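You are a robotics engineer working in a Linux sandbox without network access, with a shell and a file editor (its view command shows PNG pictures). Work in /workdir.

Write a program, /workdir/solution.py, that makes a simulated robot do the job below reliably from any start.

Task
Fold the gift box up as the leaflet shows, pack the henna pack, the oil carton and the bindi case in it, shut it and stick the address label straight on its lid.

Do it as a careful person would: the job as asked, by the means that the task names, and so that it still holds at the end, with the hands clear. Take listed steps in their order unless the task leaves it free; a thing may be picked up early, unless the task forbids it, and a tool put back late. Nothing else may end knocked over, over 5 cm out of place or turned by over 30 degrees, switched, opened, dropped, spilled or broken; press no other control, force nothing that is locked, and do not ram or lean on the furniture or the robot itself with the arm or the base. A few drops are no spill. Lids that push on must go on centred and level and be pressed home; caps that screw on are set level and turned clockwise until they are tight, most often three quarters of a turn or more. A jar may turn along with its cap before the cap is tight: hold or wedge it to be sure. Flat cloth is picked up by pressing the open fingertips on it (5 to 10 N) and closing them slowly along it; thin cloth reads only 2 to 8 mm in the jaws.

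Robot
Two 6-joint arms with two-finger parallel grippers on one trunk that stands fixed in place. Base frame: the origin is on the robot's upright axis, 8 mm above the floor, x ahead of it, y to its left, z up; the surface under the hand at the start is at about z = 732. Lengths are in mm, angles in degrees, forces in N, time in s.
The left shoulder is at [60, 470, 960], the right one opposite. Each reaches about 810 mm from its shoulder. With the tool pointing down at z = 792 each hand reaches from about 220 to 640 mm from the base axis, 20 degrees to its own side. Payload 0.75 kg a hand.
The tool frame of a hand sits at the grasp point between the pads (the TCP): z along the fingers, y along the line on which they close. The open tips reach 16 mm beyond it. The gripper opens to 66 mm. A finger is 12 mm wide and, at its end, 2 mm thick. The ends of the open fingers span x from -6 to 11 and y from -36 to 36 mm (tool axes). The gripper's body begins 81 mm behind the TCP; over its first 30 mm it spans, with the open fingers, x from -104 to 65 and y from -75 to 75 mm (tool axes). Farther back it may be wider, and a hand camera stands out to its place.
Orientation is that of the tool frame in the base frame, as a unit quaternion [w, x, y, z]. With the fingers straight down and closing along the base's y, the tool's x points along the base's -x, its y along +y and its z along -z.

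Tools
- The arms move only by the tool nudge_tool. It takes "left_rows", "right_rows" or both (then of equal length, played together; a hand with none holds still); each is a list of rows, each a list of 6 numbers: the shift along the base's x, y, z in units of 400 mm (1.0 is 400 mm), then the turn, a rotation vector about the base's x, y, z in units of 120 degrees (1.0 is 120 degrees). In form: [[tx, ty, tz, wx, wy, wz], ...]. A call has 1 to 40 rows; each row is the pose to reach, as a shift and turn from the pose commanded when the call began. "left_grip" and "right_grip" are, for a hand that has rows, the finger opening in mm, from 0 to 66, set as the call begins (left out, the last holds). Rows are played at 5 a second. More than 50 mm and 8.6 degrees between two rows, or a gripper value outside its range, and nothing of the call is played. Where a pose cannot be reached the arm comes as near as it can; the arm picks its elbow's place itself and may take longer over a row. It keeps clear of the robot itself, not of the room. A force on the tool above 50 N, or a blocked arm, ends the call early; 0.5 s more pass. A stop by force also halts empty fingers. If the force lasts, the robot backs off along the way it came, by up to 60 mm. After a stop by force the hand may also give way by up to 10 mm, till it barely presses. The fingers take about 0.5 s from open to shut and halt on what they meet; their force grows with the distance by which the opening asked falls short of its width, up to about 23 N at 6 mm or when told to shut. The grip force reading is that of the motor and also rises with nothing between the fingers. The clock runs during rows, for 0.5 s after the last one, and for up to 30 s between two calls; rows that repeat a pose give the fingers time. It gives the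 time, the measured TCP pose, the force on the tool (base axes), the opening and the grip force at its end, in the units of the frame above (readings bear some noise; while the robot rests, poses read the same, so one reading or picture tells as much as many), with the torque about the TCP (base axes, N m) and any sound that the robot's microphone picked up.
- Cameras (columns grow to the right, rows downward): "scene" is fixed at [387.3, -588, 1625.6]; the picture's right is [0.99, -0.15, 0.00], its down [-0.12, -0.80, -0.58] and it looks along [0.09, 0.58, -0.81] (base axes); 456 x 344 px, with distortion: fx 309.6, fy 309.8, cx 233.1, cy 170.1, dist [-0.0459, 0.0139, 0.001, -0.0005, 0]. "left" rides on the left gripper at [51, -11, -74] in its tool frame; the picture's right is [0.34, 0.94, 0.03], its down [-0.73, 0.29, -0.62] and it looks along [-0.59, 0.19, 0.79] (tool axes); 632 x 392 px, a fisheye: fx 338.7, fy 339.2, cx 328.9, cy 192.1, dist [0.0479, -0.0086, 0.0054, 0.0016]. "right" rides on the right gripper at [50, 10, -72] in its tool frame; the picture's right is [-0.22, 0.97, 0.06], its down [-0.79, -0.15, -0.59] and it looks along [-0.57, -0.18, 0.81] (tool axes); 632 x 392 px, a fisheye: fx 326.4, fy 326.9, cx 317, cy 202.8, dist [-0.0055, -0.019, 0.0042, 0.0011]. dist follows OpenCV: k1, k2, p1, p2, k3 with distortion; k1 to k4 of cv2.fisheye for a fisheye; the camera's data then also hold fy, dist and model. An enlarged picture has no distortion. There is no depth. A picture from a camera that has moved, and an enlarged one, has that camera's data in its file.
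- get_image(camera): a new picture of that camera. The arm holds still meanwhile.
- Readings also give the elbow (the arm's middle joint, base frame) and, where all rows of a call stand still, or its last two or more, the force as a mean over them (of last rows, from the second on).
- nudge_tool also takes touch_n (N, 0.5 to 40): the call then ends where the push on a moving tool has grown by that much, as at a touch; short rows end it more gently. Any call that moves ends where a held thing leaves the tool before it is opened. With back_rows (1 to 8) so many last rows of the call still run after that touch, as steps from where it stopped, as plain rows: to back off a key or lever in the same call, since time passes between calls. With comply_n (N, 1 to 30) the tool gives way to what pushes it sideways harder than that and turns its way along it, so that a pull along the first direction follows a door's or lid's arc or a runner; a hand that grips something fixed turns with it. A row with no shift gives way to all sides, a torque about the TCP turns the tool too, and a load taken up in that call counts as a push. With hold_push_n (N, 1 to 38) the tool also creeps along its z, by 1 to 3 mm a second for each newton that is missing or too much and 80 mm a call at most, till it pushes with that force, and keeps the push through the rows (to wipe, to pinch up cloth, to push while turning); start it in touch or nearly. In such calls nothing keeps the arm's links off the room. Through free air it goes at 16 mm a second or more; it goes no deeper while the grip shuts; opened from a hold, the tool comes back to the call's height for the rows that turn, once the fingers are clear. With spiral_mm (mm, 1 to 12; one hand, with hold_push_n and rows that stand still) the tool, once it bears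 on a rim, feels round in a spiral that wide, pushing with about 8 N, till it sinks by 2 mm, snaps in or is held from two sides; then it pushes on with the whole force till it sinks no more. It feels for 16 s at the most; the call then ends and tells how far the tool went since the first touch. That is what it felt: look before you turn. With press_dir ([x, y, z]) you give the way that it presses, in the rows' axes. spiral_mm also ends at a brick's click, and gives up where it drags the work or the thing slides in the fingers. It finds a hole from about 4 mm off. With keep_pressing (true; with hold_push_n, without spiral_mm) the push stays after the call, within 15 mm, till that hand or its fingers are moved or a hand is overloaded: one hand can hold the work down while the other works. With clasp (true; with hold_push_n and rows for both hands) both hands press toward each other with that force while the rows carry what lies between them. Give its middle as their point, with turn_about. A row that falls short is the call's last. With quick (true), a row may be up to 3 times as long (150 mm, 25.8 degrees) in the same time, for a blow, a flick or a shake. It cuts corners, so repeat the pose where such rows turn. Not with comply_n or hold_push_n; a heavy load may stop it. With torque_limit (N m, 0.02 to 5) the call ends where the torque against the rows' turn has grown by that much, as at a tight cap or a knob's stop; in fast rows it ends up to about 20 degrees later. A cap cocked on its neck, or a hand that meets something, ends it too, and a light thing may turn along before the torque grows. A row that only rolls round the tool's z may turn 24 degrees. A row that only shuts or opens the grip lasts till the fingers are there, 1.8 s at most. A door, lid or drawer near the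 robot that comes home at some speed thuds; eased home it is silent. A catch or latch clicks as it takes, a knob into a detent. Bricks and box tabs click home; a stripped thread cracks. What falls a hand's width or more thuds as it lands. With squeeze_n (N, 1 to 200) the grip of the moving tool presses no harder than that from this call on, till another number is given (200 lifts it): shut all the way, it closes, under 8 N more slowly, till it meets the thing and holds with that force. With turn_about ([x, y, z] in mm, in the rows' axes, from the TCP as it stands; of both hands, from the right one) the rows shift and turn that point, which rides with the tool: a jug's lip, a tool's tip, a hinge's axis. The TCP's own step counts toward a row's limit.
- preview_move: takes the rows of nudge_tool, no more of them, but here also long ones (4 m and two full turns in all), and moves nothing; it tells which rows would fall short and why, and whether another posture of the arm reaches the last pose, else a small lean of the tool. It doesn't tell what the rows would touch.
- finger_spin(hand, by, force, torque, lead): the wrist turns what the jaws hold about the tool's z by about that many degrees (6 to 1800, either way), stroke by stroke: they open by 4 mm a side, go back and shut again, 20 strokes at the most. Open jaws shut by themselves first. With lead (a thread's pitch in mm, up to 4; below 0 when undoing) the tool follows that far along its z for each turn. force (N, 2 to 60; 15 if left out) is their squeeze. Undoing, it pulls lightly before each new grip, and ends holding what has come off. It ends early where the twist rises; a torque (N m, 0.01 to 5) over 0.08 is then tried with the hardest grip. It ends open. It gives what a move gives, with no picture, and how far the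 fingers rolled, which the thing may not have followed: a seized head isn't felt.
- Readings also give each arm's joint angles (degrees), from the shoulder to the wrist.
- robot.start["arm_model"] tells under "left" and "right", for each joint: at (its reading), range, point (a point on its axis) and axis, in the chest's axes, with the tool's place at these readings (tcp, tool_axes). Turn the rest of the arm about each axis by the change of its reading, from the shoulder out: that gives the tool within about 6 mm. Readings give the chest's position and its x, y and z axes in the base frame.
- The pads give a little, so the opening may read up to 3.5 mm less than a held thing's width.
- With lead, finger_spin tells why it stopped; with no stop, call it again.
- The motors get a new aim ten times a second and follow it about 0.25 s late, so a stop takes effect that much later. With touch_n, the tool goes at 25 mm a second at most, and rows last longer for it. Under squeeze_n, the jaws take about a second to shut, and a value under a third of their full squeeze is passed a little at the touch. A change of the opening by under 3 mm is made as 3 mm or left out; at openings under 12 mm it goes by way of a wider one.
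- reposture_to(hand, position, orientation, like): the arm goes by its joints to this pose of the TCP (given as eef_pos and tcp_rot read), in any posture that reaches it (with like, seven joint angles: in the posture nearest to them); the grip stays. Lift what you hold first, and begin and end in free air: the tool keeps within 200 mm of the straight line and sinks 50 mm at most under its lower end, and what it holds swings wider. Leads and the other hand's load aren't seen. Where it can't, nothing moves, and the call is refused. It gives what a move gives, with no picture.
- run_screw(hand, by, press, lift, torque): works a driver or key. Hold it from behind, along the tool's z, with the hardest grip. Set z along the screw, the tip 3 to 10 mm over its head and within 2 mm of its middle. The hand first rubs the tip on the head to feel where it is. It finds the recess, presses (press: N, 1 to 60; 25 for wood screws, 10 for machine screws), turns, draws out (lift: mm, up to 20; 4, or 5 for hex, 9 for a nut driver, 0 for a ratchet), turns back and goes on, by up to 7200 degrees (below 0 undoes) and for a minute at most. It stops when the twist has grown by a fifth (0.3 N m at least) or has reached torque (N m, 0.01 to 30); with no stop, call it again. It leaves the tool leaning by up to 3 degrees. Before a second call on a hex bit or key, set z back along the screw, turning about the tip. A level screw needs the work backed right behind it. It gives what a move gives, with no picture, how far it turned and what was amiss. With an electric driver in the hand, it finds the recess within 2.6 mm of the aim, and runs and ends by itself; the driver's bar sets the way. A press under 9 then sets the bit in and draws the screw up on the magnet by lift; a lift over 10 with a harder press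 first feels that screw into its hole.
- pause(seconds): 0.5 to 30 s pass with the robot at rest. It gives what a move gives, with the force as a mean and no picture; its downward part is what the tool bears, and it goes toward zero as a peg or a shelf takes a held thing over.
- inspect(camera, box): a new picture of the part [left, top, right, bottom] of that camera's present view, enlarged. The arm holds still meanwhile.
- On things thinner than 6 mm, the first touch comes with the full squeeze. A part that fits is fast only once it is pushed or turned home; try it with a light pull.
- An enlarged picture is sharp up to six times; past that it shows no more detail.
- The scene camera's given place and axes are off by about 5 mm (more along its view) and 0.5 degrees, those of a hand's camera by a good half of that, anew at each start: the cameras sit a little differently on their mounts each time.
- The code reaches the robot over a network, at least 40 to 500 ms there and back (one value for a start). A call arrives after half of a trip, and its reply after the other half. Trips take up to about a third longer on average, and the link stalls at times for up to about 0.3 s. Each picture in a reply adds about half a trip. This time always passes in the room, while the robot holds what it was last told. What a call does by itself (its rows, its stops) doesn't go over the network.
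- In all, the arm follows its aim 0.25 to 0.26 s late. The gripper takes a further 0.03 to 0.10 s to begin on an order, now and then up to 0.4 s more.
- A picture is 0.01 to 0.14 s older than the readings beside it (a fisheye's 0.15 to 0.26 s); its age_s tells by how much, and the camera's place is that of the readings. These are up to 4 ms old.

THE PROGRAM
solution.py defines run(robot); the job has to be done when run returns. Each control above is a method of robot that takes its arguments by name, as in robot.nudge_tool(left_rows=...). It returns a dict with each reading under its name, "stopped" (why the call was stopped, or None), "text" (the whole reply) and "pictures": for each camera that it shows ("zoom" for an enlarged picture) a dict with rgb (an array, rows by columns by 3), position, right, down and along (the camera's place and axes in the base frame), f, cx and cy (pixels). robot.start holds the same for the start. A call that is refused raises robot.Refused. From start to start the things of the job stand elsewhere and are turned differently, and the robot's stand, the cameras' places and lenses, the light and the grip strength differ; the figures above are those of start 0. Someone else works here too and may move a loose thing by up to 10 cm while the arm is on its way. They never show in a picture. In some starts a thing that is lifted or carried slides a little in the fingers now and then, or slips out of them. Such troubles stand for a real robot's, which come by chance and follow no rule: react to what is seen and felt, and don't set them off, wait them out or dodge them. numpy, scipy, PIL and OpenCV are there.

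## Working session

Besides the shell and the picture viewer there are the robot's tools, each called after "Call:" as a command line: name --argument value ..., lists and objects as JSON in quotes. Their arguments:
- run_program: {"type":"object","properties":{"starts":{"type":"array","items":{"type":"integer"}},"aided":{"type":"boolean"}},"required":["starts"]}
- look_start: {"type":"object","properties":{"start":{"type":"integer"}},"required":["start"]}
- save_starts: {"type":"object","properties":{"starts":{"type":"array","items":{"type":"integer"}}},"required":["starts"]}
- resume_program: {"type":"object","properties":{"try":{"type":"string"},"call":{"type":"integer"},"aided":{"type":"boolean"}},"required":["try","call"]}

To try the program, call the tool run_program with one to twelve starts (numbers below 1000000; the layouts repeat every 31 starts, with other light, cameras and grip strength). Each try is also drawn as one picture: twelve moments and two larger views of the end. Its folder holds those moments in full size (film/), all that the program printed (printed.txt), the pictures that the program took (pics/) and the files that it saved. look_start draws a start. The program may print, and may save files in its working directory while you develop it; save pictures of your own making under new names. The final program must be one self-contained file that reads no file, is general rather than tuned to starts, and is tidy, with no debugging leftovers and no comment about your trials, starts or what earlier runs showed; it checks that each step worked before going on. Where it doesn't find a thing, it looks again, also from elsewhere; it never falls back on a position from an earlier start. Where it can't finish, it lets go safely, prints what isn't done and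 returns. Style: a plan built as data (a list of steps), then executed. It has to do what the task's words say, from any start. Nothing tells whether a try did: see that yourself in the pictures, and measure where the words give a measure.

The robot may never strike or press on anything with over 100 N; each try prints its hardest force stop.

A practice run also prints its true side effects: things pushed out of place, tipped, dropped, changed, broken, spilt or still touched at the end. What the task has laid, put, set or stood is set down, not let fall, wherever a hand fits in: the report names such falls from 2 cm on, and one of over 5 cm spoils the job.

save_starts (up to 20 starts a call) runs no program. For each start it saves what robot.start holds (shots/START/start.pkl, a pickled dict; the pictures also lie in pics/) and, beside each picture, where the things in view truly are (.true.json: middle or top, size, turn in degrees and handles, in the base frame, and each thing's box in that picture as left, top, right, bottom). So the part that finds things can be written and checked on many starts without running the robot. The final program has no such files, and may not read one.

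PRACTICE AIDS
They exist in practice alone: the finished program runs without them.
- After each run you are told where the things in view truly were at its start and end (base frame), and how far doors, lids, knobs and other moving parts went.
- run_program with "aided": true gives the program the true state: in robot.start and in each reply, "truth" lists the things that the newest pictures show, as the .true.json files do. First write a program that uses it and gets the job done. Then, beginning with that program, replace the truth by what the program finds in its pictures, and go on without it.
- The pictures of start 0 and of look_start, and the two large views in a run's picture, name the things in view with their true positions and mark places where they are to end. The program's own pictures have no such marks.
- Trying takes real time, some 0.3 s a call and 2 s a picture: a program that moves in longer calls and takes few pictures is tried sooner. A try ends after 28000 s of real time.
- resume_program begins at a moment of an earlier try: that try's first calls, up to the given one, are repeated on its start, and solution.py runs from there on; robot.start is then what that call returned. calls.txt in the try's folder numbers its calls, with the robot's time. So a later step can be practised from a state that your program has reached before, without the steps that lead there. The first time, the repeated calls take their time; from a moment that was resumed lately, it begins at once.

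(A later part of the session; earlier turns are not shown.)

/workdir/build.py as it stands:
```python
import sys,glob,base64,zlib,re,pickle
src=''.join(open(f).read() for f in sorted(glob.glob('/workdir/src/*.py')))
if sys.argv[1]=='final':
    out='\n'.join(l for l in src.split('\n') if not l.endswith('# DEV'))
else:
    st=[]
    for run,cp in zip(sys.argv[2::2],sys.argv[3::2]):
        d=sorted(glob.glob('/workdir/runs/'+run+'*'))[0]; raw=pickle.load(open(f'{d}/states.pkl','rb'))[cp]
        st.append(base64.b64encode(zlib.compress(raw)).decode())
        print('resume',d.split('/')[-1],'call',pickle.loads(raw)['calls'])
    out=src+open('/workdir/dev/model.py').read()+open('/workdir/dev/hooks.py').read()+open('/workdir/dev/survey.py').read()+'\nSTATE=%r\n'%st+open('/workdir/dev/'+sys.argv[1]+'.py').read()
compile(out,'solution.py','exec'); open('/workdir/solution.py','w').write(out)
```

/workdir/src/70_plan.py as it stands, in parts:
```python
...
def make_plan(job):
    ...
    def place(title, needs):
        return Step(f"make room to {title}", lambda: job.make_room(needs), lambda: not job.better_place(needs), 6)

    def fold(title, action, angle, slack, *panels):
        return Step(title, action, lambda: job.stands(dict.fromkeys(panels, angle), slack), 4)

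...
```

```bash
cd /workdir && ./V 093 3 3 170 | grep -v "^#.*| *$" | head -50; ./R 093 | tail -8
```

```text
#### 3 make room to fold
  seen [286. -50.] -6.7 err [-0.8  0.4] 0.1 
  place [369.  -35.  744.9] -12 cost 33 now 280
#76 L [30 125 13] e[-0.4 -1.4 -0.8] F[1 -1 2] w0 R [30 -125 13] e[0.1 0 0.2] F[0 2 1] w0 | box[294,-52,746] y-7 t0 
#78 L [122 146 3] e[-77.7 -22.2 -0.4] F[7 -6 2] w0 R [99 -103 4] e[-66.4 -20.6 1.1] F[1 1 -0] w0 | box[301,-50,746] y-8 ['stops so far: 1, the hardest at 50 N', 'stopped 
TROUBLE Traceback (most recent call last):
<run_path>.Failed: a hand ran into something
#79 L [45 123 6] e[-2.9 0.9 1.1] F[-0 1 -2] w0 | box[301,-49,746] 
  place [369.  -35.  744.9] -12 cost 33 now 280
CHECK FAILED make room to fold
  seen [293. -48.] -8.1 err [-0.5 -0.3] 0.2 
  place [369.  -35.  744.9] -12 cost 33 now 244
#97 L [50 130 4] e[1.4 1.3 0.9] F[-0 -0 -2] w0 R [46 -120 4] e[1.3 -0.4 2.9] F[-1 -1 -1] w0 | box[304,-48,746] 
#100 L [50 131 4] e[1.5 -0.5 1.8] F[-1 0 -1] w0 R [46 -119 4] e[1.3 -0 3.2] F[-1 -3 -1] w0 | box[305,-47,746] 
#103 L [50 131 3] e[3.8 0 2.3] F[3 -2 -2] w0 R [46 -119 4] e[2.6 -0.9 2 ] F[1 -0 -2] w0 | box[306,-46,746] 
#106 L [50 131 3] e[3.1 -0.8 3.5] F[2 -3 -1] w0 R [46 -119 4] e[2.1 -0.1 4.2] F[-2 -3 -1] w0 | box[307,-46,746] 
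  seen [300. -44.] -8.1 err [-0.1  0.4] 0.1 
  place [369.  -35.  744.9] -12 cost 33 now 232
CHECK FAILED make room to fold
  seen [299. -44.] -8.0 err [-0.7  0.3] 0.1 
  place [369.  -35.  744.9] -12 cost 33 now 234
#130 L [124 91 1] e[3.4 -2 7 ] F[-3 2 -2] w0 R [121 -85 1] e[4.1 -1.7 4.3] F[-2 -3 -0] w0 | box[317,-50,746] y-7 
#133 L [124 91 1] e[3.2 -1.2 4.4] F[-0 2 -1] w0 R [121 -85 1] e[2.4 0.7 5.8] F[-2 -4 -0] w0 | box[328,-53,746] y-6 
#135 L [105 88 1] e[4.5 13 1.2] F[-6 8 18] w0 R [105 -88 1] e[2.1 -8.9 2.6] F[-10 -15 18] w0 | box[328,-54,746] 
#136 L [124 91 1] e[5.7 1.6 7.6] F[-2 2 -1] w0 R [121 -85 1] e[0.9 0.8 4.9] F[-3 -4 -0] w0 | box[338,-47,746] 
#138 L [105 88 1] e[5 13.9 1 ] F[-8 9 14] w0 R [105 -88 1] e[0.7 -7.9 2.7] F[-8 -14 16] w0 | box[338,-48,746] y-7 
#139 L [124 92 1] e[6.2 3.1 7.8] F[-1 1 -0] w0 R [121 -84 1] e[2 1.8 6.4] F[-2 -3 -1] w0 | box[349,-40,746] y-8 
  seen [341. -39.] -7.5 err [-0.6 -0.6] 0.2 
  place [369.  -35.  744.9] -12 cost 33 now 115
CHECK FAILED make room to fold
  seen [341. -38.] -7.5 err [-0.4  0.2] 0.1 
  place [369.  -35.  744.9] -12 cost 33 now 112
#162 L [127 87 1] e[4.3 -0.1 6.3] F[2 -1 -2] w0 R [118 -89 1] e[5.2 -0.6 6.1] F[-3 -4 1] w0 | box[362,-44,746] 
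#164 L [105 88 1] e[4.3 14.8 -1.2] F[-7 8 12] w0 R [105 -88 1] e[0.4 -8.2 2.3] F[-10 -15 17] w0 | box[361,-45,746] 
#165 L [118 88 1] e[4.6 5.1 2.5] F[-0 2 -2] w0 R [113 -88 1] e[1.9 2.3 4.3] F[-1 0 -1] w0 | box[374,-36,746] y-12 
  seen [365. -35.] -12.3 err [-0.7 -0.6] 0.1 
  place [369.  -35.  744.9] -12 cost 33 now 48
== checkpoint s4 call 177 t 350 cpu 9 box[374, -36, 746] y-12 t0 
  place [369.  -35.  744.9] -12 cost 33 now 48
#### 4 raise the front wall
  seen [365. -34.] -12.0 err [-0.8  0.1] 0.2 F 24/25
#### 5 crease the front wall
  seen [366. -34.] -11.9 err [-0.9 -0.1] 0.2 F 83/82
#### 6 raise the back wall
  seen [367. -33.] -11.3 err [-0.4  0.1] 0.2 B 62/61 Lw 0/-9
21:57
```

Call:
resume_program --try "090_start46" --call 577 --aided true

```text
start 46: the program ran to its end; ended at 1424 s after 76 calls; force stops 0; side effects: none; picture: runs/094_start46/film.png
truly, at the start (base frame, mm): gift box middle [342.0, -157.0, 739.0], turned -71.0 degrees; henna pack middle [603.0, 229.0, 754.0], turned -87.0 degrees; gift box inside top [346.0, -155.0, 741.0], turned -71.0 degrees; oil carton middle [532.0, 176.0, 758.0], turned -164.0 degrees; bindi case middle [452.0, 160.0, 754.0], turned -164.0 degrees; address label middle [273.0, -430.0, 813.0], turned -88.0 degrees; gift box left inner wall middle [284.0, 7.0, 739.0], turned to -0.0 degrees (shut 90.0, open 0.0); gift box left wall top middle [294.0, -20.0, 739.0], turned to -0.0 degrees (shut 90.0, open 0.0); gift box left back ear middle [379.0, -30.0, 739.0], turned to 0.0 degrees (shut 90.0, open 0.0); gift box left outer wall middle [304.0, -48.0, 739.0], turned to -0.0 degrees (shut 90.0, open 0.0); gift box right outer wall middle [380.0, -265.0, 739.0], turned to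 -0.0 degrees (shut 90.0, open 0.0); gift box left lid wing middle [457.0, -14.0, 739.0], turned to 0.0 degrees (shut 90.0, open 0.0); gift box right front ear middle [305.0, -283.0, 739.0], turned to -0.0 degrees (shut 90.0, open 0.0); gift box right wall top middle [390.0, -293.0, 739.0], turned to -0.0 degrees (shut 90.0, open 0.0); gift box front wall middle [269.0, -182.0, 739.0], turned to 0.0 degrees (shut 90.0, open 0.0); gift box right inner wall middle [400.0, -321.0, 739.0], turned to -0.0 degrees (shut 90.0, open 0.0)
truly, at the end (base frame, mm): address label middle [386.0, -5.0, 792.0], turned -91.0 degrees; label feeder middle [316.0, -429.0, 775.0], turned -88.0 degrees; gift box right wall top middle [384.0, -91.0, 793.0], turned to 85.5 degrees (shut 90.0, open 0.0); gift box left wall top middle [384.0, 80.0, 792.0], turned to 89.1 degrees (shut 90.0, open 0.0); gift box right outer wall middle [384.0, -94.0, 766.0], turned to 89.5 degrees (shut 90.0, open 0.0); gift box right front ear middle [354.0, -91.0, 765.0], turned to 89.4 degrees (shut 90.0, open 0.0); gift board middle [535.0, 198.0, 742.0], turned -60.0 degrees; gift box right inner wall middle [384.0, -87.0, 767.0], turned to 93.7 degrees (shut 90.0, open 0.0); gift box right lid wing middle [385.0, -83.0, 771.0], turned to 88.8 degrees (shut 90.0, open 0.0); gift box left outer wall middle [384.0, 83.0, 766.0], turned to 89.5 degrees (shut 90.0, open 0.0); gift box left inner wall middle [384.0, 76.0, 767.0], turned to 90.1 degrees (shut 90.0, open 0.0); gift box left lid wing middle [385.0, 72.0, 771.0], turned to 88.8 degrees (shut 90.0, open 0.0); gift box lid middle [384.0, -5.0, 790.0], turned to 91.5 degrees (shut 90.0, open 0.0)
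truly, parts that move: gift box left inner wall turns from 90 (shut) to 0 (open) degrees: -0 at the start, -0 to 112 on the way, 90.1 at the end; gift box left wall top turns from 90 (shut) to 0 (open) degrees: -0 at the start, -0.6 to 98.7 on the way, 89.1 at the end; gift box left back ear turns from 90 (shut) to 0 (open) degrees: 0 at the start, -5.7 to 152.1 on the way, 89.4 at the end; gift box left outer wall turns from 90 (shut) to 0 (open) degrees: -0 at the start, -0.2 to 90.5 on the way, 89.5 at the end; gift box right outer wall turns from 90 (shut) to 0 (open) degrees: -0 at the start, -0 to 91.3 on the way, 89.5 at the end; gift box left lid wing turns from 90 (shut) to 0 (open) degrees: 0 at the start, -23.6 to 142.2 on the way, 88.8 at the end; gift box right front ear turns from 90 (shut) to 0 (open) degrees: -0 at the start, -5.6 to 159.3 on the way, 89.4 at the end; gift box right wall top turns from 90 (shut) to 0 (open) degrees: -0 at the start, -0 to 98.5 on the way, 85.5 at the end
OK
```

```bash
cd /workdir && ./R 094; ./V 094 25 25 150 | head -24 | tail -16
```

```text
== 094_start46 s27 call 650 t 1417 cpu 8
#### 24 shut the lid
  seen [384.  -4.] -0.2 err [-0.5 -0.9] -0.4 lid 85/92 Lo 95/90 Rt 90/86
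#### 25 peel the label off its feeder
  found address label err [-0.1 -0.2 -0.8] -0.6 [0.  0.4 0.2]
  in hand [0.85 0.85] [ 2.79 -1.59 -2.18] [-0.    2.75  0.51]
#### 26 stick the label on the lid
  seen [383.  -4.] -0.4 err [-0.7 -0.6] -0.3 lid 92/92 Lo 95/90 Rt 90/86
  label [1. 1.] [ 1.51 -0.14 55.8 ] -0.5765976478318039
22:22
  match address label [1.] [ 272.62 -428.12  814.66] [78.04 55.39  0.2 ]
  found address label err [-0.1 -0.2 -0.8] -0.6 [0.  0.4 0.2]
#606 R [-111 -422 118] e[0.4 0.7 1.7] F[3 2 -0] w66 |  
#609 R [-122 -423 73] e[-0.5 -0.1 -0.5] F[2 -0 2] w66 |  
#610 R [-102 -422 90] e[-0.5 0.6 0.1] F[-4 -0 -0] w66 |  
#611 R [-113 -422 88] e[0.9 0.2 1.3] F[3 -0 -1] w44 |  
#612 R [-124 -423 85] e[1.2 -0.1 1.3] F[4 -0 0] w22 |  
#613 R [-134 -423 83] e[0.2 1.6 0.9] F[3 3 0] w0 |  
#614 R [-98 -422 175] e[0.7 0.1 1.1] F[-1 0 -3] w0 |  
#615 R [-0 -0 158] e[-0.8 0.8 0.5] F[-2 -6 1] w0 |  
#616 R [-0 -0 110] e[-0.7 0.9 1.4] F[1 2 2] w0 |  
#617 L [45 105 140] e[-0 1 -2.3] F[-6 4 0] w66 |  
#619 L [90 85 150] e[-0.1 0.6 -0.9] F[-7 5 -1] w66 |  
#621 L [-15 175 125] e[0.2 -0.7 0.9] F[5 -3 -0] w66 |  
  in hand [0.85 0.85] [ 2.79 -1.59 -2.18] [-0.    2.75  0.51]
== checkpoint s26 call 621 t 1350 cpu 5 box[384, -5, 739] y0 t0 F=89 B=91 lid=92 flap=88 Lfe=89? Lbe=89? Lo=90? Lt=89 Li=90 Lw=89 Rfe=89? Rbe=89? Ro=9
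```

```bash
cd /workdir && sed -i 's/lambda: not job.better_place(needs), 6)/lambda: not job.better_place(needs), 8)/; s/dict.fromkeys(panels, angle), slack), 4)/dict.fromkeys(panels, angle), slack), 5)/' src/70_plan.py && sed -i 's/^FIRST,STOP=.*/FIRST,STOP=None,{}/' dev/full.py
python3 build.py full
```

```text
(no output)
```

Call:
run_program --starts '[39,45,66,67,68,69,70,71,72,73,74,76]' --aided true

```text
start 39: the program ran to its end; ended at 1360 s after 644 calls; force stops 0; side effects: none; picture: runs/095_start39/film.png
truly, at the start (base frame, mm): gift box middle [335.0, 2.0, 751.0], turned -88.0 degrees; henna pack middle [397.0, 277.0, 766.0], turned -52.0 degrees; gift box inside top [339.0, 2.0, 752.0], turned -88.0 degrees; oil carton middle [489.0, 335.0, 768.0], turned 27.0 degrees; bindi case middle [554.0, 380.0, 765.0], turned 37.0 degrees; address label middle [341.0, -351.0, 825.0], turned -93.0 degrees; gift box right outer wall middle [339.0, -113.0, 751.0], turned to -0.0 degrees (shut 90.0, open 0.0); gift box right back ear middle [415.0, -103.0, 751.0], turned to 0.0 degrees (shut 90.0, open 0.0); gift box back wall middle [413.0, 4.0, 751.0], turned to -0.0 degrees (shut 90.0, open 0.0); gift box right wall top middle [340.0, -143.0, 751.0], turned to -0.0 degrees (shut 90.0, open 0.0); gift box right front ear middle [262.0, -108.0, 751.0], turned to -0.0 degrees (shut 90.0, open 0.0); gift box front wall middle [257.0, -1.0, 751.0], turned to 0.0 degrees (shut 90.0, open 0.0); gift box right inner wall middle [341.0, -172.0, 751.0], turned to -0.0 degrees (shut 90.0, open 0.0); gift box right lid wing middle [493.0, -90.0, 751.0], turned to 0.0 degrees (shut 90.0, open 0.0); gift box lid middle [489.0,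 7.0, 751.0], turned to -0.0 degrees (shut 90.0, open 0.0); gift box left outer wall middle [331.0, 117.0, 751.0], turned to -0.0 degrees (shut 90.0, open 0.0)
truly, at the end (base frame, mm): address label middle [390.0, 26.0, 803.0], turned -86.0 degrees; label feeder middle [385.0, -353.0, 787.0], turned -93.0 degrees; gift board middle [484.0, 343.0, 753.0], turned 132.0 degrees; gift box left wall top middle [381.0, 108.0, 804.0], turned to 82.8 degrees (shut 90.0, open 0.0); gift box left outer wall middle [380.0, 112.0, 778.0], turned to 89.5 degrees (shut 90.0, open 0.0); gift box left inner wall middle [381.0, 104.0, 779.0], turned to 96.3 degrees (shut 90.0, open 0.0); gift box left lid wing middle [382.0, 101.0, 782.0], turned to 88.8 degrees (shut 90.0, open 0.0); gift box right wall top middle [393.0, -62.0, 804.0], turned to 94.8 degrees (shut 90.0, open 0.0); gift box right front ear middle [364.0, -64.0, 776.0], turned to 89.4 degrees (shut 90.0, open 0.0); gift box right outer wall middle [394.0, -65.0, 778.0], turned to 89.5 degrees (shut 90.0, open 0.0); gift box right inner wall middle [393.0, -58.0, 778.0], turned to 84.4 degrees (shut 90.0, open 0.0); gift box right lid wing middle [393.0, -54.0, 782.0], turned to 88.8 degrees (shut 90.0, open 0.0); gift box lid middle [387.0, 23.0, 802.0], turned to 91.5 degrees (shut 90.0, open 0.0); gift box front wall middle [335.0, 19.0, 777.0], turned to 89.3 degrees (shut 90.0, open 0.0); gift box tuck flap middle [338.0, 20.0, 776.0], turned to 88.0 degrees (shut 90.0, open 0.0); gift box back wall middle [438.0, 27.0, 778.0], turned to 91.2 degrees (shut 90.0, open 0.0)
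truly, parts that move: gift box right outer wall turns from 90 (shut) to 0 (open) degrees: -0 at the start, -0 to 91.5 on the way, 89.5 at the end; gift box right back ear turns from 90 (shut) to 0 (open) degrees: 0 at the start, -4.7 to 150.5 on the way, 89.4 at the end; gift box back wall turns from 90 (shut) to 0 (open) degrees: -0 at the start, -0 to 109.6 on the way, 91.2 at the end; gift box right wall top turns from 90 (shut) to 0 (open) degrees: -0 at the start, -0.5 to 98.8 on the way, 94.8 at the end; gift box right front ear turns from 90 (shut) to 0 (open) degrees: -0 at the start, -7.1 to 162 on the way, 89.4 at the end; gift box front wall turns from 90 (shut) to 0 (open) degrees: 0 at the start, 0 to 138.1 on the way, 89.3 at the end; gift box right inner wall turns from 90 (shut) to 0 (open) degrees: -0 at the start, -0 to 108.3 on the way, 84.4 at the end; gift box right lid wing turns from 90 (shut) to 0 (open) degrees: 0 at the start, -20.2 to 148.8 on the way, 88.8 at the end
OK

start 45: the program ran to its end; ended at 1665 s after 715 calls; force stops 0; side effects: none; picture: runs/095_start45/film.png
truly, at the start (base frame, mm): gift box middle [341.0, -29.0, 750.0], turned -71.0 degrees; henna pack middle [282.0, 467.0, 766.0], turned 71.0 degrees; gift box inside top [345.0, -28.0, 752.0], turned -71.0 degrees; oil carton middle [354.0, 431.0, 768.0], turned -33.0 degrees; bindi case middle [417.0, 366.0, 764.0], turned -45.0 degrees; address label middle [436.0, -293.0, 824.0], turned -54.0 degrees; gift box back wall middle [415.0, -4.0, 750.0], turned to -0.0 degrees (shut 90.0, open 0.0); gift box front wall middle [268.0, -54.0, 750.0], turned to 0.0 degrees (shut 90.0, open 0.0); gift box left outer wall middle [304.0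, 80.0, 750.0], turned to -0.0 degrees (shut 90.0, open 0.0); gift box left back ear middle [379.0, 97.0, 750.0], turned to 0.0 degrees (shut 90.0, open 0.0); gift box right outer wall middle [378.0, -138.0, 750.0], turned to -0.0 degrees (shut 90.0, open 0.0); gift box right back ear middle [448.0, -105.0, 750.0], turned to 0.0 degrees (shut 90.0, open 0.0); gift box left front ear middle [234.0, 48.0, 750.0], turned to -0.0 degrees (shut 90.0, open 0.0); gift box left wall top middle [294.0, 108.0, 750.0], turned to -0.0 degrees (shut 90.0, open 0.0); gift box lid middle [487.0, 21.0, 750.0], turned to -0.0 degrees (shut 90.0, open 0.0); gift box right front ear middle [303.0, -155.0, 750.0], turned to -0.0 degrees (shut 90.0, open 0.0)
truly, at the end (base frame, mm): gift box middle [387.0, 37.0, 750.0], turned -88.0 degrees; address label middle [390.0, 38.0, 803.0], turned -88.0 degrees; gift board middle [358.0, 420.0, 753.0], turned 58.0 degrees; label feeder middle [472.0, -258.0, 786.0], turned -58.0 degrees; gift box left wall top middle [383.0, 122.0, 804.0], turned to 81.5 degrees (shut 90.0, open 0.0); gift box left outer wall middle [383.0, 125.0, 777.0], turned to 89.5 degrees (shut 90.0, open 0.0); gift box left front ear middle [354.0, 120.0, 776.0], turned to 89.4 degrees (shut 90.0, open 0.0); gift box left inner wall middle [383.0, 118.0, 779.0], turned to 97.6 degrees (shut 90.0, open 0.0); gift box left lid wing middle [384.0, 114.0, 782.0], turned to 88.8 degrees (shut 90.0, open 0.0); gift box right wall top middle [391.0, -49.0, 803.0], turned to 94.9 degrees (shut 90.0, open 0.0); gift box right outer wall middle [391.0, -52.0, 777.0], turned to 89.5 degrees (shut 90.0, open 0.0); gift box lid middle [387.0, 37.0, 801.0], turned to 91.5 degrees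 (shut 90.0, open 0.0); gift box right inner wall middle [390.0, -45.0, 777.0], turned to 84.3 degrees (shut 90.0, open 0.0); gift box right lid wing middle [391.0, -41.0, 782.0], turned to 88.8 degrees (shut 90.0, open 0.0); gift box front wall middle [335.0, 34.0, 777.0], turned to 89.3 degrees (shut 90.0, open 0.0); gift box tuck flap middle [338.0, 35.0, 776.0], turned to 88.0 degrees (shut 90.0, open 0.0)
truly, parts that move: gift box back wall turns from 90 (shut) to 0 (open) degrees: -0 at the start, -0 to 109.3 on the way, 91.2 at the end; gift box front wall turns from 90 (shut) to 0 (open) degrees: 0 at the start, 0 to 137.9 on the way, 89.3 at the end; gift box left outer wall turns from 90 (shut) to 0 (open) degrees: -0 at the start, -0 to 90.5 on the way, 89.5 at the end; gift box left back ear turns from 90 (shut) to 0 (open) degrees: 0 at the start, -0.9 to 155.4 on the way, 89.5 at the end; gift box right outer wall turns from 90 (shut) to 0 (open) degrees: -0 at the start, -0.3 to 91.4 on the way, 89.5 at the end; gift box right back ear turns from 90 (shut) to 0 (open) degrees: 0 at the start, -5.8 to 150.9 on the way, 89.4 at the end; gift box left front ear turns from 90 (shut) to 0 (open) degrees: -0 at the start, -6.8 to 154.5 on the way, 89.4 at the end; gift box left wall top turns from 90 (shut) to 0 (open) degrees: -0 at the start, -0 to 98.9 on the way, 81.5 at the end
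OK

start 66: the program ran to its end; ended at 1537 s after 696 calls; force stops 0; side effects: none; picture: runs/095_start66/film.png
truly, at the start (base frame, mm): gift box middle [319.0, -152.0, 733.0], turned -83.0 degrees; henna pack middle [439.0, 193.0, 747.0], turned -153.0 degrees; gift box inside top [323.0, -152.0, 734.0], turned -83.0 degrees; oil carton middle [421.0, 252.0, 751.0], turned 56.0 degrees; bindi case middle [354.0, 344.0, 746.0], turned -85.0 degrees; address label middle [396.0, -400.0, 806.0], turned -120.0 degrees; gift box left inner wall middle [298.0, 20.0, 733.0], turned to -0.0 degrees (shut 90.0, open 0.0); gift box left wall top middle [302.0, -8.0, 733.0], turned to -0.0 degrees (shut 90.0, open 0.0); gift box left outer wall middle [305.0, -38.0, 733.0], turned to -0.0 degrees (shut 90.0, open 0.0); gift box left back ear middle [382.0, -37.0, 733.0], turned to 0.0 degrees (shut 90.0, open 0.0); gift board middle [404.0, 267.0, 735.0], turned -155.0 degrees; gift box left front ear middle [230.0, -55.0, 733.0], turned to -0.0 degrees (shut 90.0, open 0.0); gift box left lid wing middle [462.0, -39.0, 733.0], turned to 0.0 degrees (shut 90.0, open 0.0); gift box back wall middle [396.0, -143.0, 733.0], turned to -0.0 degrees (shut 90.0, open 0.0); gift box front wall middle [241.0, -161.0, 733.0], turned to 0.0 degrees (shut 90.0, open 0.0); gift box right outer wall middle [332.0, -267.0, 733.0], turned to -0.0 degrees (shut 90.0, open 0.0)
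truly, at the end (base frame, mm): address label middle [384.0, 3.0, 785.0], turned -89.0 degrees; label feeder middle [434.0, -422.0, 769.0], turned -120.0 degrees; gift board middle [404.0, 269.0, 735.0], turned -155.0 degrees; gift box right wall top middle [384.0, -82.0, 786.0], turned to 89.2 degrees (shut 90.0, open 0.0); gift box left wall top middle [380.0, 88.0, 785.0], turned to 92.5 degrees (shut 90.0, open 0.0); gift box right front ear middle [354.0, -83.0, 758.0], turned to 89.4 degrees (shut 90.0, open 0.0); gift box right outer wall middle [384.0, -86.0, 759.0], turned to 89.5 degrees (shut 90.0, open 0.0); gift box left outer wall middle [380.0, 91.0, 759.0], turned to 89.5 degrees (shut 90.0, open 0.0); gift box right inner wall middle [384.0, -79.0, 760.0], turned to 90.1 degrees (shut 90.0, open 0.0); gift box right lid wing middle [384.0, -75.0, 764.0], turned to 88.8 degrees (shut 90.0, open 0.0); gift box left inner wall middle [380.0, 84.0, 760.0], turned to 86.7 degrees (shut 90.0, open 0.0); gift box lid middle [382.0, 3.0, 783.0], turned to 91.5 degrees (shut 90.0, open 0.0)
truly, parts that move: gift box left inner wall turns from 90 (shut) to 0 (open) degrees: -0 at the start, -0 to 109.3 on the way, 86.7 at the end; gift box left wall top turns from 90 (shut) to 0 (open) degrees: -0 at the start, -0.5 to 98.6 on the way, 92.5 at the end; gift box left outer wall turns from 90 (shut) to 0 (open) degrees: -0 at the start, -0 to 90.5 on the way, 89.5 at the end; gift box left back ear turns from 90 (shut) to 0 (open) degrees: 0 at the start, -4.6 to 150.2 on the way, 89.4 at the end; gift box left front ear turns from 90 (shut) to 0 (open) degrees: -0 at the start, -5.6 to 158.9 on the way, 89.4 at the end; gift box left lid wing turns from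 90 (shut) to 0 (open) degrees: 0 at the start, -21.8 to 145.8 on the way, 88.8 at the end; gift box back wall turns from 90 (shut) to 0 (open) degrees: -0 at the start, -0 to 110.2 on the way, 91.2 at the end; gift box front wall turns from 90 (shut) to 0 (open) degrees: 0 at the start, 0 to 137.3 on the way, 89.3 at the end
OK

start 67: the program ran to its end; ended at 1662 s after 696 calls; force stops 0; side effects: none; picture: runs/095_start67/film.png
truly, at the start (base frame, mm): gift box middle [305.0, -57.0, 740.0], turned -98.0 degrees; henna pack middle [422.0, 180.0, 755.0], turned -22.0 degrees; gift box inside top [309.0, -58.0, 741.0], turned -98.0 degrees; oil carton middle [404.0, 274.0, 757.0], turned 109.0 degrees; bindi case middle [434.0, 352.0, 754.0], turned 36.0 degrees; address label middle [322.0, -452.0, 813.0], turned -86.0 degrees; gift board middle [418.0, 267.0, 742.0], turned 170.0 degrees; gift box back wall middle [383.0, -68.0, 740.0], turned to -0.0 degrees (shut 90.0, open 0.0); gift box right back ear middle [366.0, -174.0, 740.0], turned to 0.0 degrees (shut 90.0, open 0.0); gift box right outer wall middle [289.0, -171.0, 740.0], turned to -0.0 degrees (shut 90.0, open 0.0); gift box left inner wall middle [330.0, 115.0, 740.0], turned to -0.0 degrees (shut 90.0, open 0.0); gift box right wall top middle [285.0, -200.0, 740.0], turned to -0.0 degrees (shut 90.0, open 0.0); gift box lid middle [458.0, -79.0, 740.0], turned to -0.0 degrees (shut 90.0, open 0.0); gift box left wall top middle [326.0, 86.0, 740.0], turned to -0.0 degrees (shut 90.0, open 0.0); gift box front wall middle [228.0, -46.0, 740.0], turned to 0.0 degrees (shut 90.0, open 0.0); gift box right lid wing middle [445.0, -174.0, 740.0], turned to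 0.0 degrees (shut 90.0, open 0.0)
truly, at the end (base frame, mm): address label middle [388.0, 2.0, 792.0], turned -95.0 degrees; label feeder middle [366.0, -449.0, 776.0], turned -86.0 degrees; gift board middle [418.0, 267.0, 742.0], turned 170.0 degrees; gift box right wall top middle [376.0, -84.0, 792.0], turned to 94.8 degrees (shut 90.0, open 0.0); gift box left wall top middle [387.0, 86.0, 793.0], turned to 79.9 degrees (shut 90.0, open 0.0); gift box right outer wall middle [376.0, -87.0, 766.0], turned to 89.5 degrees (shut 90.0, open 0.0); gift box left front ear middle [358.0, 88.0, 765.0], turned to 89.4 degrees (shut 90.0, open 0.0); gift box left outer wall middle [387.0, 90.0, 766.0], turned to 89.6 degrees (shut 90.0, open 0.0); gift box right front ear middle [347.0, -82.0, 765.0], turned to 89.5 degrees (shut 90.0, open 0.0); gift box right inner wall middle [377.0, -80.0, 766.0], turned to 84.4 degrees (shut 90.0, open 0.0); gift box right lid wing middle [377.0, -76.0, 771.0], turned to 88.8 degrees (shut 90.0, open 0.0); gift box left inner wall middle [387.0, 83.0, 768.0], turned to 99.2 degrees (shut 90.0, open 0.0); gift box lid middle [382.0, 1.0, 790.0], turned to 91.5 degrees (shut 90.0, open 0.0)
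truly, parts that move: gift box back wall turns from 90 (shut) to 0 (open) degrees: -0 at the start, -0 to 112.3 on the way, 91.2 at the end; gift box right back ear turns from 90 (shut) to 0 (open) degrees: 0 at the start, -1 to 150 on the way, 89.4 at the end; gift box right outer wall turns from 90 (shut) to 0 (open) degrees: -0 at the start, -0 to 91.7 on the way, 89.5 at the end; gift box left inner wall turns from 90 (shut) to 0 (open) degrees: -0 at the start, -0 to 108.3 on the way, 99.2 at the end; gift box right wall top turns from 90 (shut) to 0 (open) degrees: -0 at the start, -0 to 98.5 on the way, 94.8 at the end; gift box lid turns from 90 (shut) to 0 (open) degrees: -0 at the start, -3.4 to 91.5 on the way, 91.5 at the end; gift box left wall top turns from 90 (shut) to 0 (open) degrees: -0 at the start, -0.5 to 99.3 on the way, 79.9 at the end; gift box front wall turns from 90 (shut) to 0 (open) degrees: 0 at the start, 0 to 136.9 on the way, 89.3 at the end
OK

start 68: the program ran to its end; ended at 1512 s after 686 calls; force stops 0; side effects: none; picture: runs/095_start68/film.png
truly, at the start (base frame, mm): gift box middle [293.0, -26.0, 736.0], turned -83.0 degrees; henna pack middle [431.0, 285.0, 751.0], turned 56.0 degrees; gift box inside top [297.0, -26.0, 737.0], turned -83.0 degrees; oil carton middle [380.0, 329.0, 753.0], turned 7.0 degrees; bindi case middle [370.0, 414.0, 752.0], turned 83.0 degrees; address label middle [292.0, -371.0, 810.0], turned -116.0 degrees; gift box back wall middle [371.0, -17.0, 736.0], turned to -0.0 degrees (shut 90.0, open 0.0); gift box right back ear middle [383.0, -123.0, 736.0], turned to 0.0 degrees (shut 90.0, open 0.0); gift box right outer wall middle [307.0, -140.0, 736.0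], turned to -0.0 degrees (shut 90.0, open 0.0); gift box right wall top middle [311.0, -170.0, 736.0], turned to -0.0 degrees (shut 90.0, open 0.0); gift box right lid wing middle [459.0, -102.0, 736.0], turned to 0.0 degrees (shut 90.0, open 0.0); gift box front wall middle [216.0, -36.0, 736.0], turned to 0.0 degrees (shut 90.0, open 0.0); gift box lid middle [446.0, -7.0, 736.0], turned to -0.0 degrees (shut 90.0, open 0.0); gift box right front ear middle [230.0, -142.0, 736.0], turned to -0.0 degrees (shut 90.0, open 0.0); gift box right inner wall middle [315.0, -199.0, 736.0], turned to -0.0 degrees (shut 90.0, open 0.0); gift board middle [390.0, 351.0, 739.0], turned -149.0 degrees
truly, at the end (base frame, mm): gift box middle [378.0, -8.0, 736.0], turned -92.0 degrees; address label middle [378.0, -9.0, 788.0], turned -93.0 degrees; label feeder middle [331.0, -390.0, 772.0], turned -116.0 degrees; gift board middle [390.0, 351.0, 739.0], turned -149.0 degrees; gift box right wall top middle [374.0, -94.0, 789.0], turned to 85.6 degrees (shut 90.0, open 0.0); gift box left wall top middle [381.0, 77.0, 789.0], turned to 92.1 degrees (shut 90.0, open 0.0); gift box right outer wall middle [374.0, -97.0, 763.0], turned to 89.5 degrees (shut 90.0, open 0.0); gift box right front ear middle [345.0, -92.0, 761.0], turned to 89.4 degrees (shut 90.0, open 0.0); gift box left outer wall middle [381.0, 80.0, 763.0], turned to 89.5 degrees (shut 90.0, open 0.0); gift box right inner wall middle [374.0, -90.0, 764.0], turned to 93.6 degrees (shut 90.0, open 0.0); gift box right lid wing middle [375.0, -86.0, 767.0], turned to 88.8 degrees (shut 90.0, open 0.0); gift box left inner wall middle [381.0, 73.0, 763.0], turned to 87.1 degrees (shut 90.0, open 0.0); gift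 box lid middle [378.0, -8.0, 787.0], turned to 91.5 degrees (shut 90.0, open 0.0)
truly, parts that move: gift box back wall turns from 90 (shut) to 0 (open) degrees: -0 at the start, -0 to 109.8 on the way, 91.2 at the end; gift box right back ear turns from 90 (shut) to 0 (open) degrees: 0 at the start, -1.1 to 152.7 on the way, 89.4 at the end; gift box right outer wall turns from 90 (shut) to 0 (open) degrees: -0 at the start, -0.7 to 91.5 on the way, 89.5 at the end; gift box right wall top turns from 90 (shut) to 0 (open) degrees: -0 at the start, -0 to 98.6 on the way, 85.6 at the end; gift box right lid wing turns from 90 (shut) to 0 (open) degrees: 0 at the start, -0.7 to 147.4 on the way, 88.8 at the end; gift box front wall turns from 90 (shut) to 0 (open) degrees: 0 at the start, 0 to 137.5 on the way, 89.3 at the end; gift box lid turns from 90 (shut) to 0 (open) degrees: -0 at the start, -1.4 to 91.5 on the way, 91.5 at the end; gift box right front ear turns from 90 (shut) to 0 (open) degrees: -0 at the start, -5.9 to 156.4 on the way, 89.4 at the end
OK

start 69: the program ran to its end; ended at 1448 s after 669 calls; force stops 0; side effects: none; picture: runs/095_start69/film.png
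truly, at the start (base frame, mm): gift box middle [372.0, -31.0, 738.0], turned -73.0 degrees; henna pack middle [600.0, 404.0, 753.0], turned 4.0 degrees; gift box inside top [376.0, -30.0, 739.0], turned -73.0 degrees; oil carton middle [557.0, 333.0, 755.0], turned -29.0 degrees; bindi case middle [582.0, 258.0, 752.0], turned 45.0 degrees; address label middle [297.0, -369.0, 811.0], turned -123.0 degrees; gift box front wall middle [298.0, -54.0, 738.0], turned to 0.0 degrees (shut 90.0, open 0.0); gift box right front ear middle [330.0, -156.0, 738.0], turned to -0.0 degrees (shut 90.0, open 0.0); gift box right outer wall middle [406.0, -141.0, 738.0], turned to -0.0 degrees (shut 90.0, open 0.0); gift box back wall middle [447.0, -8.0, 738.0], turned to -0.0 degrees (shut 90.0, open 0.0); gift box right wall top middle [415.0, -170.0, 738.0], turned to -0.0 degrees (shut 90.0, open 0.0); gift box right back ear middle [477.0, -111.0, 738.0], turned to 0.0 degrees (shut 90.0, open 0.0); gift box left front ear middle [267.0, 48.0, 738.0], turned to -0.0 degrees (shut 90.0, open 0.0); gift box left outer wall middle [338.0, 79.0, 738.0], turned to -0.0 degrees (shut 90.0, open 0.0); gift box right inner wall middle [423.0, -197.0, 738.0], turned to -0.0 degrees (shut 90.0, open 0.0); gift box left back ear middle [414.0, 94.0, 738.0], turned to 0.0 degrees (shut 90.0, open 0.0)
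truly, at the end (base frame, mm): gift box middle [393.0, 30.0, 738.0], turned -87.0 degrees; address label middle [396.0, 29.0, 790.0], turned -87.0 degrees; label feeder middle [334.0, -393.0, 774.0], turned -123.0 degrees; gift box left wall top middle [389.0, 115.0, 791.0], turned to 85.6 degrees (shut 90.0, open 0.0); gift box left outer wall middle [389.0, 118.0, 764.0], turned to 89.5 degrees (shut 90.0, open 0.0); gift box left inner wall middle [389.0, 111.0, 765.0], turned to 93.6 degrees (shut 90.0, open 0.0); gift box left lid wing middle [390.0, 107.0, 769.0], turned to 88.8 degrees (shut 90.0, open 0.0); gift board middle [583.0, 331.0, 740.0], turned -14.0 degrees; gift box right wall top middle [397.0, -55.0, 791.0], turned to 87.3 degrees (shut 90.0, open 0.0); gift box right outer wall middle [397.0, -59.0, 764.0], turned to 89.5 degrees (shut 90.0, open 0.0); gift box right inner wall middle [397.0, -52.0, 765.0], turned to 91.9 degrees (shut 90.0, open 0.0); gift box right lid wing middle [397.0, -48.0, 769.0], turned to 88.8 degrees (shut 90.0, open 0.0); gift box lid middle [393.0, 30.0, 788.0], turned to 91.5 degrees (shut 90.0, open 0.0); gift box front wall middle [341.0, 27.0, 764.0], turned to 89.3 degrees (shut 90.0, open 0.0); gift box tuck flap middle [344.0, 28.0, 763.0], turned to 88.0 degrees (shut 90.0, open 0.0); gift box back wall middle [444.0, 32.0, 764.0], turned to 91.2 degrees (shut 90.0, open 0.0)
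truly, parts that move: gift box front wall turns from 90 (shut) to 0 (open) degrees: 0 at the start, 0 to 138.3 on the way, 89.3 at the end; gift box right front ear turns from 90 (shut) to 0 (open) degrees: -0 at the start, -7.7 to 162.3 on the way, 89.4 at the end; gift box right outer wall turns from 90 (shut) to 0 (open) degrees: -0 at the start, -1.3 to 91.4 on the way, 89.5 at the end; gift box back wall turns from 90 (shut) to 0 (open) degrees: -0 at the start, -0 to 110 on the way, 91.2 at the end; gift box right wall top turns from 90 (shut) to 0 (open) degrees: -0 at the start, -0.6 to 99.3 on the way, 87.3 at the end; gift box right back ear turns from 90 (shut) to 0 (open) degrees: 0 at the start, -6.2 to 149.6 on the way, 89.4 at the end; gift box left front ear turns from 90 (shut) to 0 (open) degrees: -0 at the start, -7.7 to 155.8 on the way, 89.4 at the end; gift box left outer wall turns from 90 (shut) to 0 (open) degrees: -0 at the start, -0 to 90.5 on the way, 89.5 at the end
Trouble at 'pack the henna pack': the henna pack slipped out of the fingers.
OK

start 70: the program ran to its end; ended at 1452 s after 649 calls; force stops 0; side effects: none; picture: runs/095_start70/film.png
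truly, at the start (base frame, mm): gift box middle [335.0, 2.0, 751.0], turned -88.0 degrees; henna pack middle [397.0, 277.0, 766.0], turned -52.0 degrees; gift box inside top [339.0, 2.0, 752.0], turned -88.0 degrees; oil carton middle [489.0, 335.0, 768.0], turned 27.0 degrees; bindi case middle [554.0, 380.0, 765.0], turned 37.0 degrees; address label middle [341.0, -351.0, 825.0], turned -93.0 degrees; gift box right outer wall middle [339.0, -113.0, 751.0], turned to -0.0 degrees (shut 90.0, open 0.0); gift box right wall top middle [340.0, -143.0, 751.0], turned to -0.0 degrees (shut 90.0, open 0.0); gift box right back ear middle [415.0, -103.0, 751.0], turned to 0.0 degrees (shut 90.0, open 0.0); gift box right front ear middle [262.0, -108.0, 751.0], turned to -0.0 degrees (shut 90.0, open 0.0); gift box right inner wall middle [341.0, -172.0, 751.0], turned to -0.0 degrees (shut 90.0, open 0.0); gift box back wall middle [413.0, 4.0, 751.0], turned to -0.0 degrees (shut 90.0, open 0.0); gift box front wall middle [257.0, -1.0, 751.0], turned to 0.0 degrees (shut 90.0, open 0.0); gift box right lid wing middle [493.0, -90.0, 751.0], turned to 0.0 degrees (shut 90.0, open 0.0); gift box lid middle [489.0, 7.0, 751.0], turned to -0.0 degrees (shut 90.0, open 0.0); gift box left outer wall middle [331.0, 117.0, 751.0], turned to -0.0 degrees (shut 90.0, open 0.0)
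truly, at the end (base frame, mm): address label middle [379.0, 29.0, 804.0], turned -88.0 degrees; label feeder middle [385.0, -353.0, 787.0], turned -93.0 degrees; gift board middle [484.0, 343.0, 753.0], turned 132.0 degrees; gift box left wall top middle [375.0, 113.0, 804.0], turned to 87.7 degrees (shut 90.0, open 0.0); gift box left outer wall middle [375.0, 116.0, 778.0], turned to 89.5 degrees (shut 90.0, open 0.0); gift box left inner wall middle [375.0, 109.0, 778.0], turned to 91.5 degrees (shut 90.0, open 0.0); gift box left lid wing middle [376.0, 105.0, 782.0], turned to 88.8 degrees (shut 90.0, open 0.0); gift box right wall top middle [380.0, -57.0, 804.0], turned to 93.7 degrees (shut 90.0, open 0.0); gift box right outer wall middle [380.0, -61.0, 778.0], turned to 89.5 degrees (shut 90.0, open 0.0); gift box right inner wall middle [380.0, -54.0, 778.0], turned to 85.5 degrees (shut 90.0, open 0.0); gift box right lid wing middle [380.0, -50.0, 782.0], turned to 88.8 degrees (shut 90.0, open 0.0); gift box lid middle [378.0, 28.0, 802.0], turned to 91.5 degrees (shut 90.0, open 0.0); gift box front wall middle [325.0, 26.0, 777.0], turned to 89.3 degrees (shut 90.0, open 0.0); gift box tuck flap middle [328.0, 26.0, 776.0], turned to 88.0 degrees (shut 90.0, open 0.0); gift box back wall middle [428.0, 29.0, 778.0], turned to 91.2 degrees (shut 90.0, open 0.0)
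truly, parts that move: gift box right outer wall turns from 90 (shut) to 0 (open) degrees: -0 at the start, -0.7 to 92 on the way, 89.5 at the end; gift box right wall top turns from 90 (shut) to 0 (open) degrees: -0 at the start, -0.7 to 98.9 on the way, 93.7 at the end; gift box right back ear turns from 90 (shut) to 0 (open) degrees: 0 at the start, -5.6 to 151.8 on the way, 89.4 at the end; gift box right front ear turns from 90 (shut) to 0 (open) degrees: -0 at the start, -6.3 to 160.8 on the way, 89.4 at the end; gift box right inner wall turns from 90 (shut) to 0 (open) degrees: -0 at the start, -0 to 112.4 on the way, 85.5 at the end; gift box back wall turns from 90 (shut) to 0 (open) degrees: -0 at the start, -0 to 109.8 on the way, 91.2 at the end; gift box front wall turns from 90 (shut) to 0 (open) degrees: 0 at the start, 0 to 137.7 on the way, 89.3 at the end; gift box right lid wing turns from 90 (shut) to 0 (open) degrees: 0 at the start, -20.9 to 141 on the way, 88.8 at the end
OK

start 71: the program ran to its end; ended at 1437 s after 632 calls; force stops 0; side effects: none; picture: runs/095_start71/film.png
truly, at the start (base frame, mm): gift box middle [356.0, 79.0, 750.0], turned -119.0 degrees; henna pack middle [260.0, 308.0, 765.0], turned -14.0 degrees; gift box inside top [360.0, 77.0, 752.0], turned -119.0 degrees; oil carton middle [314.0, 393.0, 767.0], turned -103.0 degrees; bindi case middle [326.0, 472.0, 764.0], turned -25.0 degrees; address label middle [417.0, -300.0, 824.0], turned -65.0 degrees; gift box right outer wall middle [301.0, -22.0, 750.0], turned to -0.0 degrees (shut 90.0, open 0.0); gift box right wall top middle [287.0, -48.0, 750.0], turned to -0.0 degrees (shut 90.0, open 0.0); gift box right front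 ear middle [238.0, 22.0, 750.0], turned to -0.0 degrees (shut 90.0, open 0.0); gift box right inner wall middle [273.0, -74.0, 750.0], turned to 0.0 degrees (shut 90.0, open 0.0); gift box right back ear middle [372.0, -52.0, 750.0], turned to 0.0 degrees (shut 90.0, open 0.0); gift box front wall middle [288.0, 116.0, 750.0], turned to 0.0 degrees (shut 90.0, open 0.0); gift box back wall middle [425.0, 42.0, 750.0], turned to -0.0 degrees (shut 90.0, open 0.0); gift board middle [287.0, 398.0, 752.0], turned 172.0 degrees; gift box right lid wing middle [446.0, -80.0, 750.0], turned to 0.0 degrees (shut 90.0, open 0.0); gift box left front ear middle [340.0, 210.0, 750.0], turned to -0.0 degrees (shut 90.0, open 0.0)
truly, at the end (base frame, mm): address label middle [390.0, 1.0, 803.0], turned -87.0 degrees; gift board middle [287.0, 398.0, 752.0], turned 172.0 degrees; label feeder middle [457.0, -281.0, 786.0], turned -65.0 degrees; gift box right wall top middle [392.0, -85.0, 803.0], turned to 89.3 degrees (shut 90.0, open 0.0); gift box left wall top middle [384.0, 85.0, 803.0], turned to 94.8 degrees (shut 90.0, open 0.0); gift box right outer wall middle [393.0, -88.0, 777.0], turned to 89.5 degrees (shut 90.0, open 0.0); gift box right inner wall middle [392.0, -81.0, 778.0], turned to 89.9 degrees (shut 90.0, open 0.0); gift box right lid wing middle [393.0, -77.0, 782.0], turned to 88.8 degrees (shut 90.0, open 0.0); gift box left outer wall middle [384.0, 88.0, 777.0], turned to 89.5 degrees (shut 90.0, open 0.0); gift box left inner wall middle [385.0, 81.0, 777.0], turned to 84.4 degrees (shut 90.0, open 0.0); gift box lid middle [389.0, 0.0, 801.0], turned to 91.5 degrees (shut 90.0, open 0.0); gift box front wall middle [337.0, -2.0, 776.0], turned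 to 89.3 degrees (shut 90.0, open 0.0); gift box tuck flap middle [340.0, -2.0, 776.0], turned to 88.0 degrees (shut 90.0, open 0.0)
truly, parts that move: gift box right outer wall turns from 90 (shut) to 0 (open) degrees: -0 at the start, -0.9 to 91.3 on the way, 89.5 at the end; gift box right wall top turns from 90 (shut) to 0 (open) degrees: -0 at the start, -0.5 to 99 on the way, 89.3 at the end; gift box right front ear turns from 90 (shut) to 0 (open) degrees: -0 at the start, -5.2 to 160.7 on the way, 89.4 at the end; gift box right inner wall turns from 90 (shut) to 0 (open) degrees: 0 at the start, 0 to 109.7 on the way, 89.9 at the end; gift box right back ear turns from 90 (shut) to 0 (open) degrees: 0 at the start, -4.8 to 150 on the way, 89.4 at the end; gift box front wall turns from 90 (shut) to 0 (open) degrees: 0 at the start, 0 to 137.1 on the way, 89.3 at the end; gift box back wall turns from 90 (shut) to 0 (open) degrees: -0 at the start, -0 to 109 on the way, 91.2 at the end; gift box right lid wing turns from 90 (shut) to 0 (open) degrees: 0 at the start, -15.2 to 150.9 on the way, 88.8 at the end
OK

start 72: the program ran to its end; ended at 1519 s after 675 calls; force stops 0; side effects: none; picture: runs/095_start72/film.png
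truly, at the start (base frame, mm): gift box middle [300.0, -40.0, 746.0], turned -97.0 degrees; henna pack middle [500.0, 186.0, 762.0], turned -12.0 degrees; gift box inside top [304.0, -41.0, 748.0], turned -97.0 degrees; oil carton middle [502.0, 261.0, 764.0], turned -129.0 degrees; bindi case middle [542.0, 363.0, 761.0], turned 74.0 degrees; address label middle [340.0, -368.0, 820.0], turned -106.0 degrees; gift box left inner wall middle [320.0, 132.0, 746.0], turned to -0.0 degrees (shut 90.0, open 0.0); gift box left wall top middle [317.0, 104.0, 746.0], turned to -0.0 degrees (shut 90.0, open 0.0); gift box left outer wall middle [313.0, 74.0, 746.0], turned to -0.0 degrees (shut 90.0, open 0.0); gift box left front ear middle [237.0, 75.0, 746.0], turned to -0.0 degrees (shut 90.0, open 0.0); gift box left back ear middle [389.0, 57.0, 746.0], turned to 0.0 degrees (shut 90.0, open 0.0); gift box front wall middle [223.0, -31.0, 746.0], turned to 0.0 degrees (shut 90.0, open 0.0); gift box left lid wing middle [465.0, 37.0, 746.0], turned to 0.0 degrees (shut 90.0, open 0.0); gift box right outer wall middle [287.0, -154.0, 746.0], turned to -0.0 degrees (shut 90.0, open 0.0); gift box back wall middle [378.0, -49.0, 746.0], turned to -0.0 degrees (shut 90.0, open 0.0); gift box right front ear middle [212.0, -138.0, 746.0], turned to -0.0 degrees (shut 90.0, open 0.0)
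truly, at the end (base frame, mm): gift box middle [378.0, -3.0, 746.0], turned -91.0 degrees; address label middle [380.0, -4.0, 799.0], turned -91.0 degrees; label feeder middle [382.0, -380.0, 782.0], turned -106.0 degrees; gift board middle [522.0, 283.0, 749.0], turned 163.0 degrees; gift box right wall top middle [377.0, -88.0, 799.0], turned to 86.7 degrees (shut 90.0, open 0.0); gift box left wall top middle [380.0, 82.0, 799.0], turned to 94.8 degrees (shut 90.0, open 0.0); gift box right outer wall middle [377.0, -92.0, 773.0], turned to 89.5 degrees (shut 90.0, open 0.0); gift box right front ear middle [348.0, -88.0, 772.0], turned to 89.4 degrees (shut 90.0, open 0.0); gift box left outer wall middle [380.0, 86.0, 773.0], turned to 89.5 degrees (shut 90.0, open 0.0); gift box right inner wall middle [377.0, -84.0, 774.0], turned to 92.6 degrees (shut 90.0, open 0.0); gift box right lid wing middle [378.0, -80.0, 778.0], turned to 88.8 degrees (shut 90.0, open 0.0); gift box left inner wall middle [380.0, 78.0, 773.0], turned to 84.4 degrees (shut 90.0, open 0.0); gift box left lid wing middle [380.0, 74.0, 778.0], turned to 88.8 degrees (shut 90.0, open 0.0); gift box lid middle [379.0, -3.0, 797.0], turned to 91.5 degrees (shut 90.0, open 0.0); gift box front wall middle [326.0, -2.0, 772.0], turned to 89.3 degrees (shut 90.0, open 0.0)
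truly, parts that move: gift box left inner wall turns from 90 (shut) to 0 (open) degrees: -0 at the start, -0 to 111.6 on the way, 84.4 at the end; gift box left wall top turns from 90 (shut) to 0 (open) degrees: -0 at the start, -0.6 to 98.5 on the way, 94.8 at the end; gift box left outer wall turns from 90 (shut) to 0 (open) degrees: -0 at the start, -1 to 90.5 on the way, 89.5 at the end; gift box left front ear turns from 90 (shut) to 0 (open) degrees: -0 at the start, -4.3 to 160.9 on the way, 89.4 at the end; gift box left back ear turns from 90 (shut) to 0 (open) degrees: 0 at the start, -5.6 to 151.9 on the way, 89.4 at the end; gift box front wall turns from 90 (shut) to 0 (open) degrees: 0 at the start, 0 to 136.7 on the way, 89.3 at the end; gift box left lid wing turns from 90 (shut) to 0 (open) degrees: 0 at the start, -21.8 to 143.3 on the way, 88.8 at the end; gift box right outer wall turns from 90 (shut) to 0 (open) degrees: -0 at the start, -0 to 90.9 on the way, 89.5 at the end
OK

start 73: the program ran to its end; ended at 1368 s after 639 calls; force stops 0; side effects: none; picture: runs/095_start73/film.png
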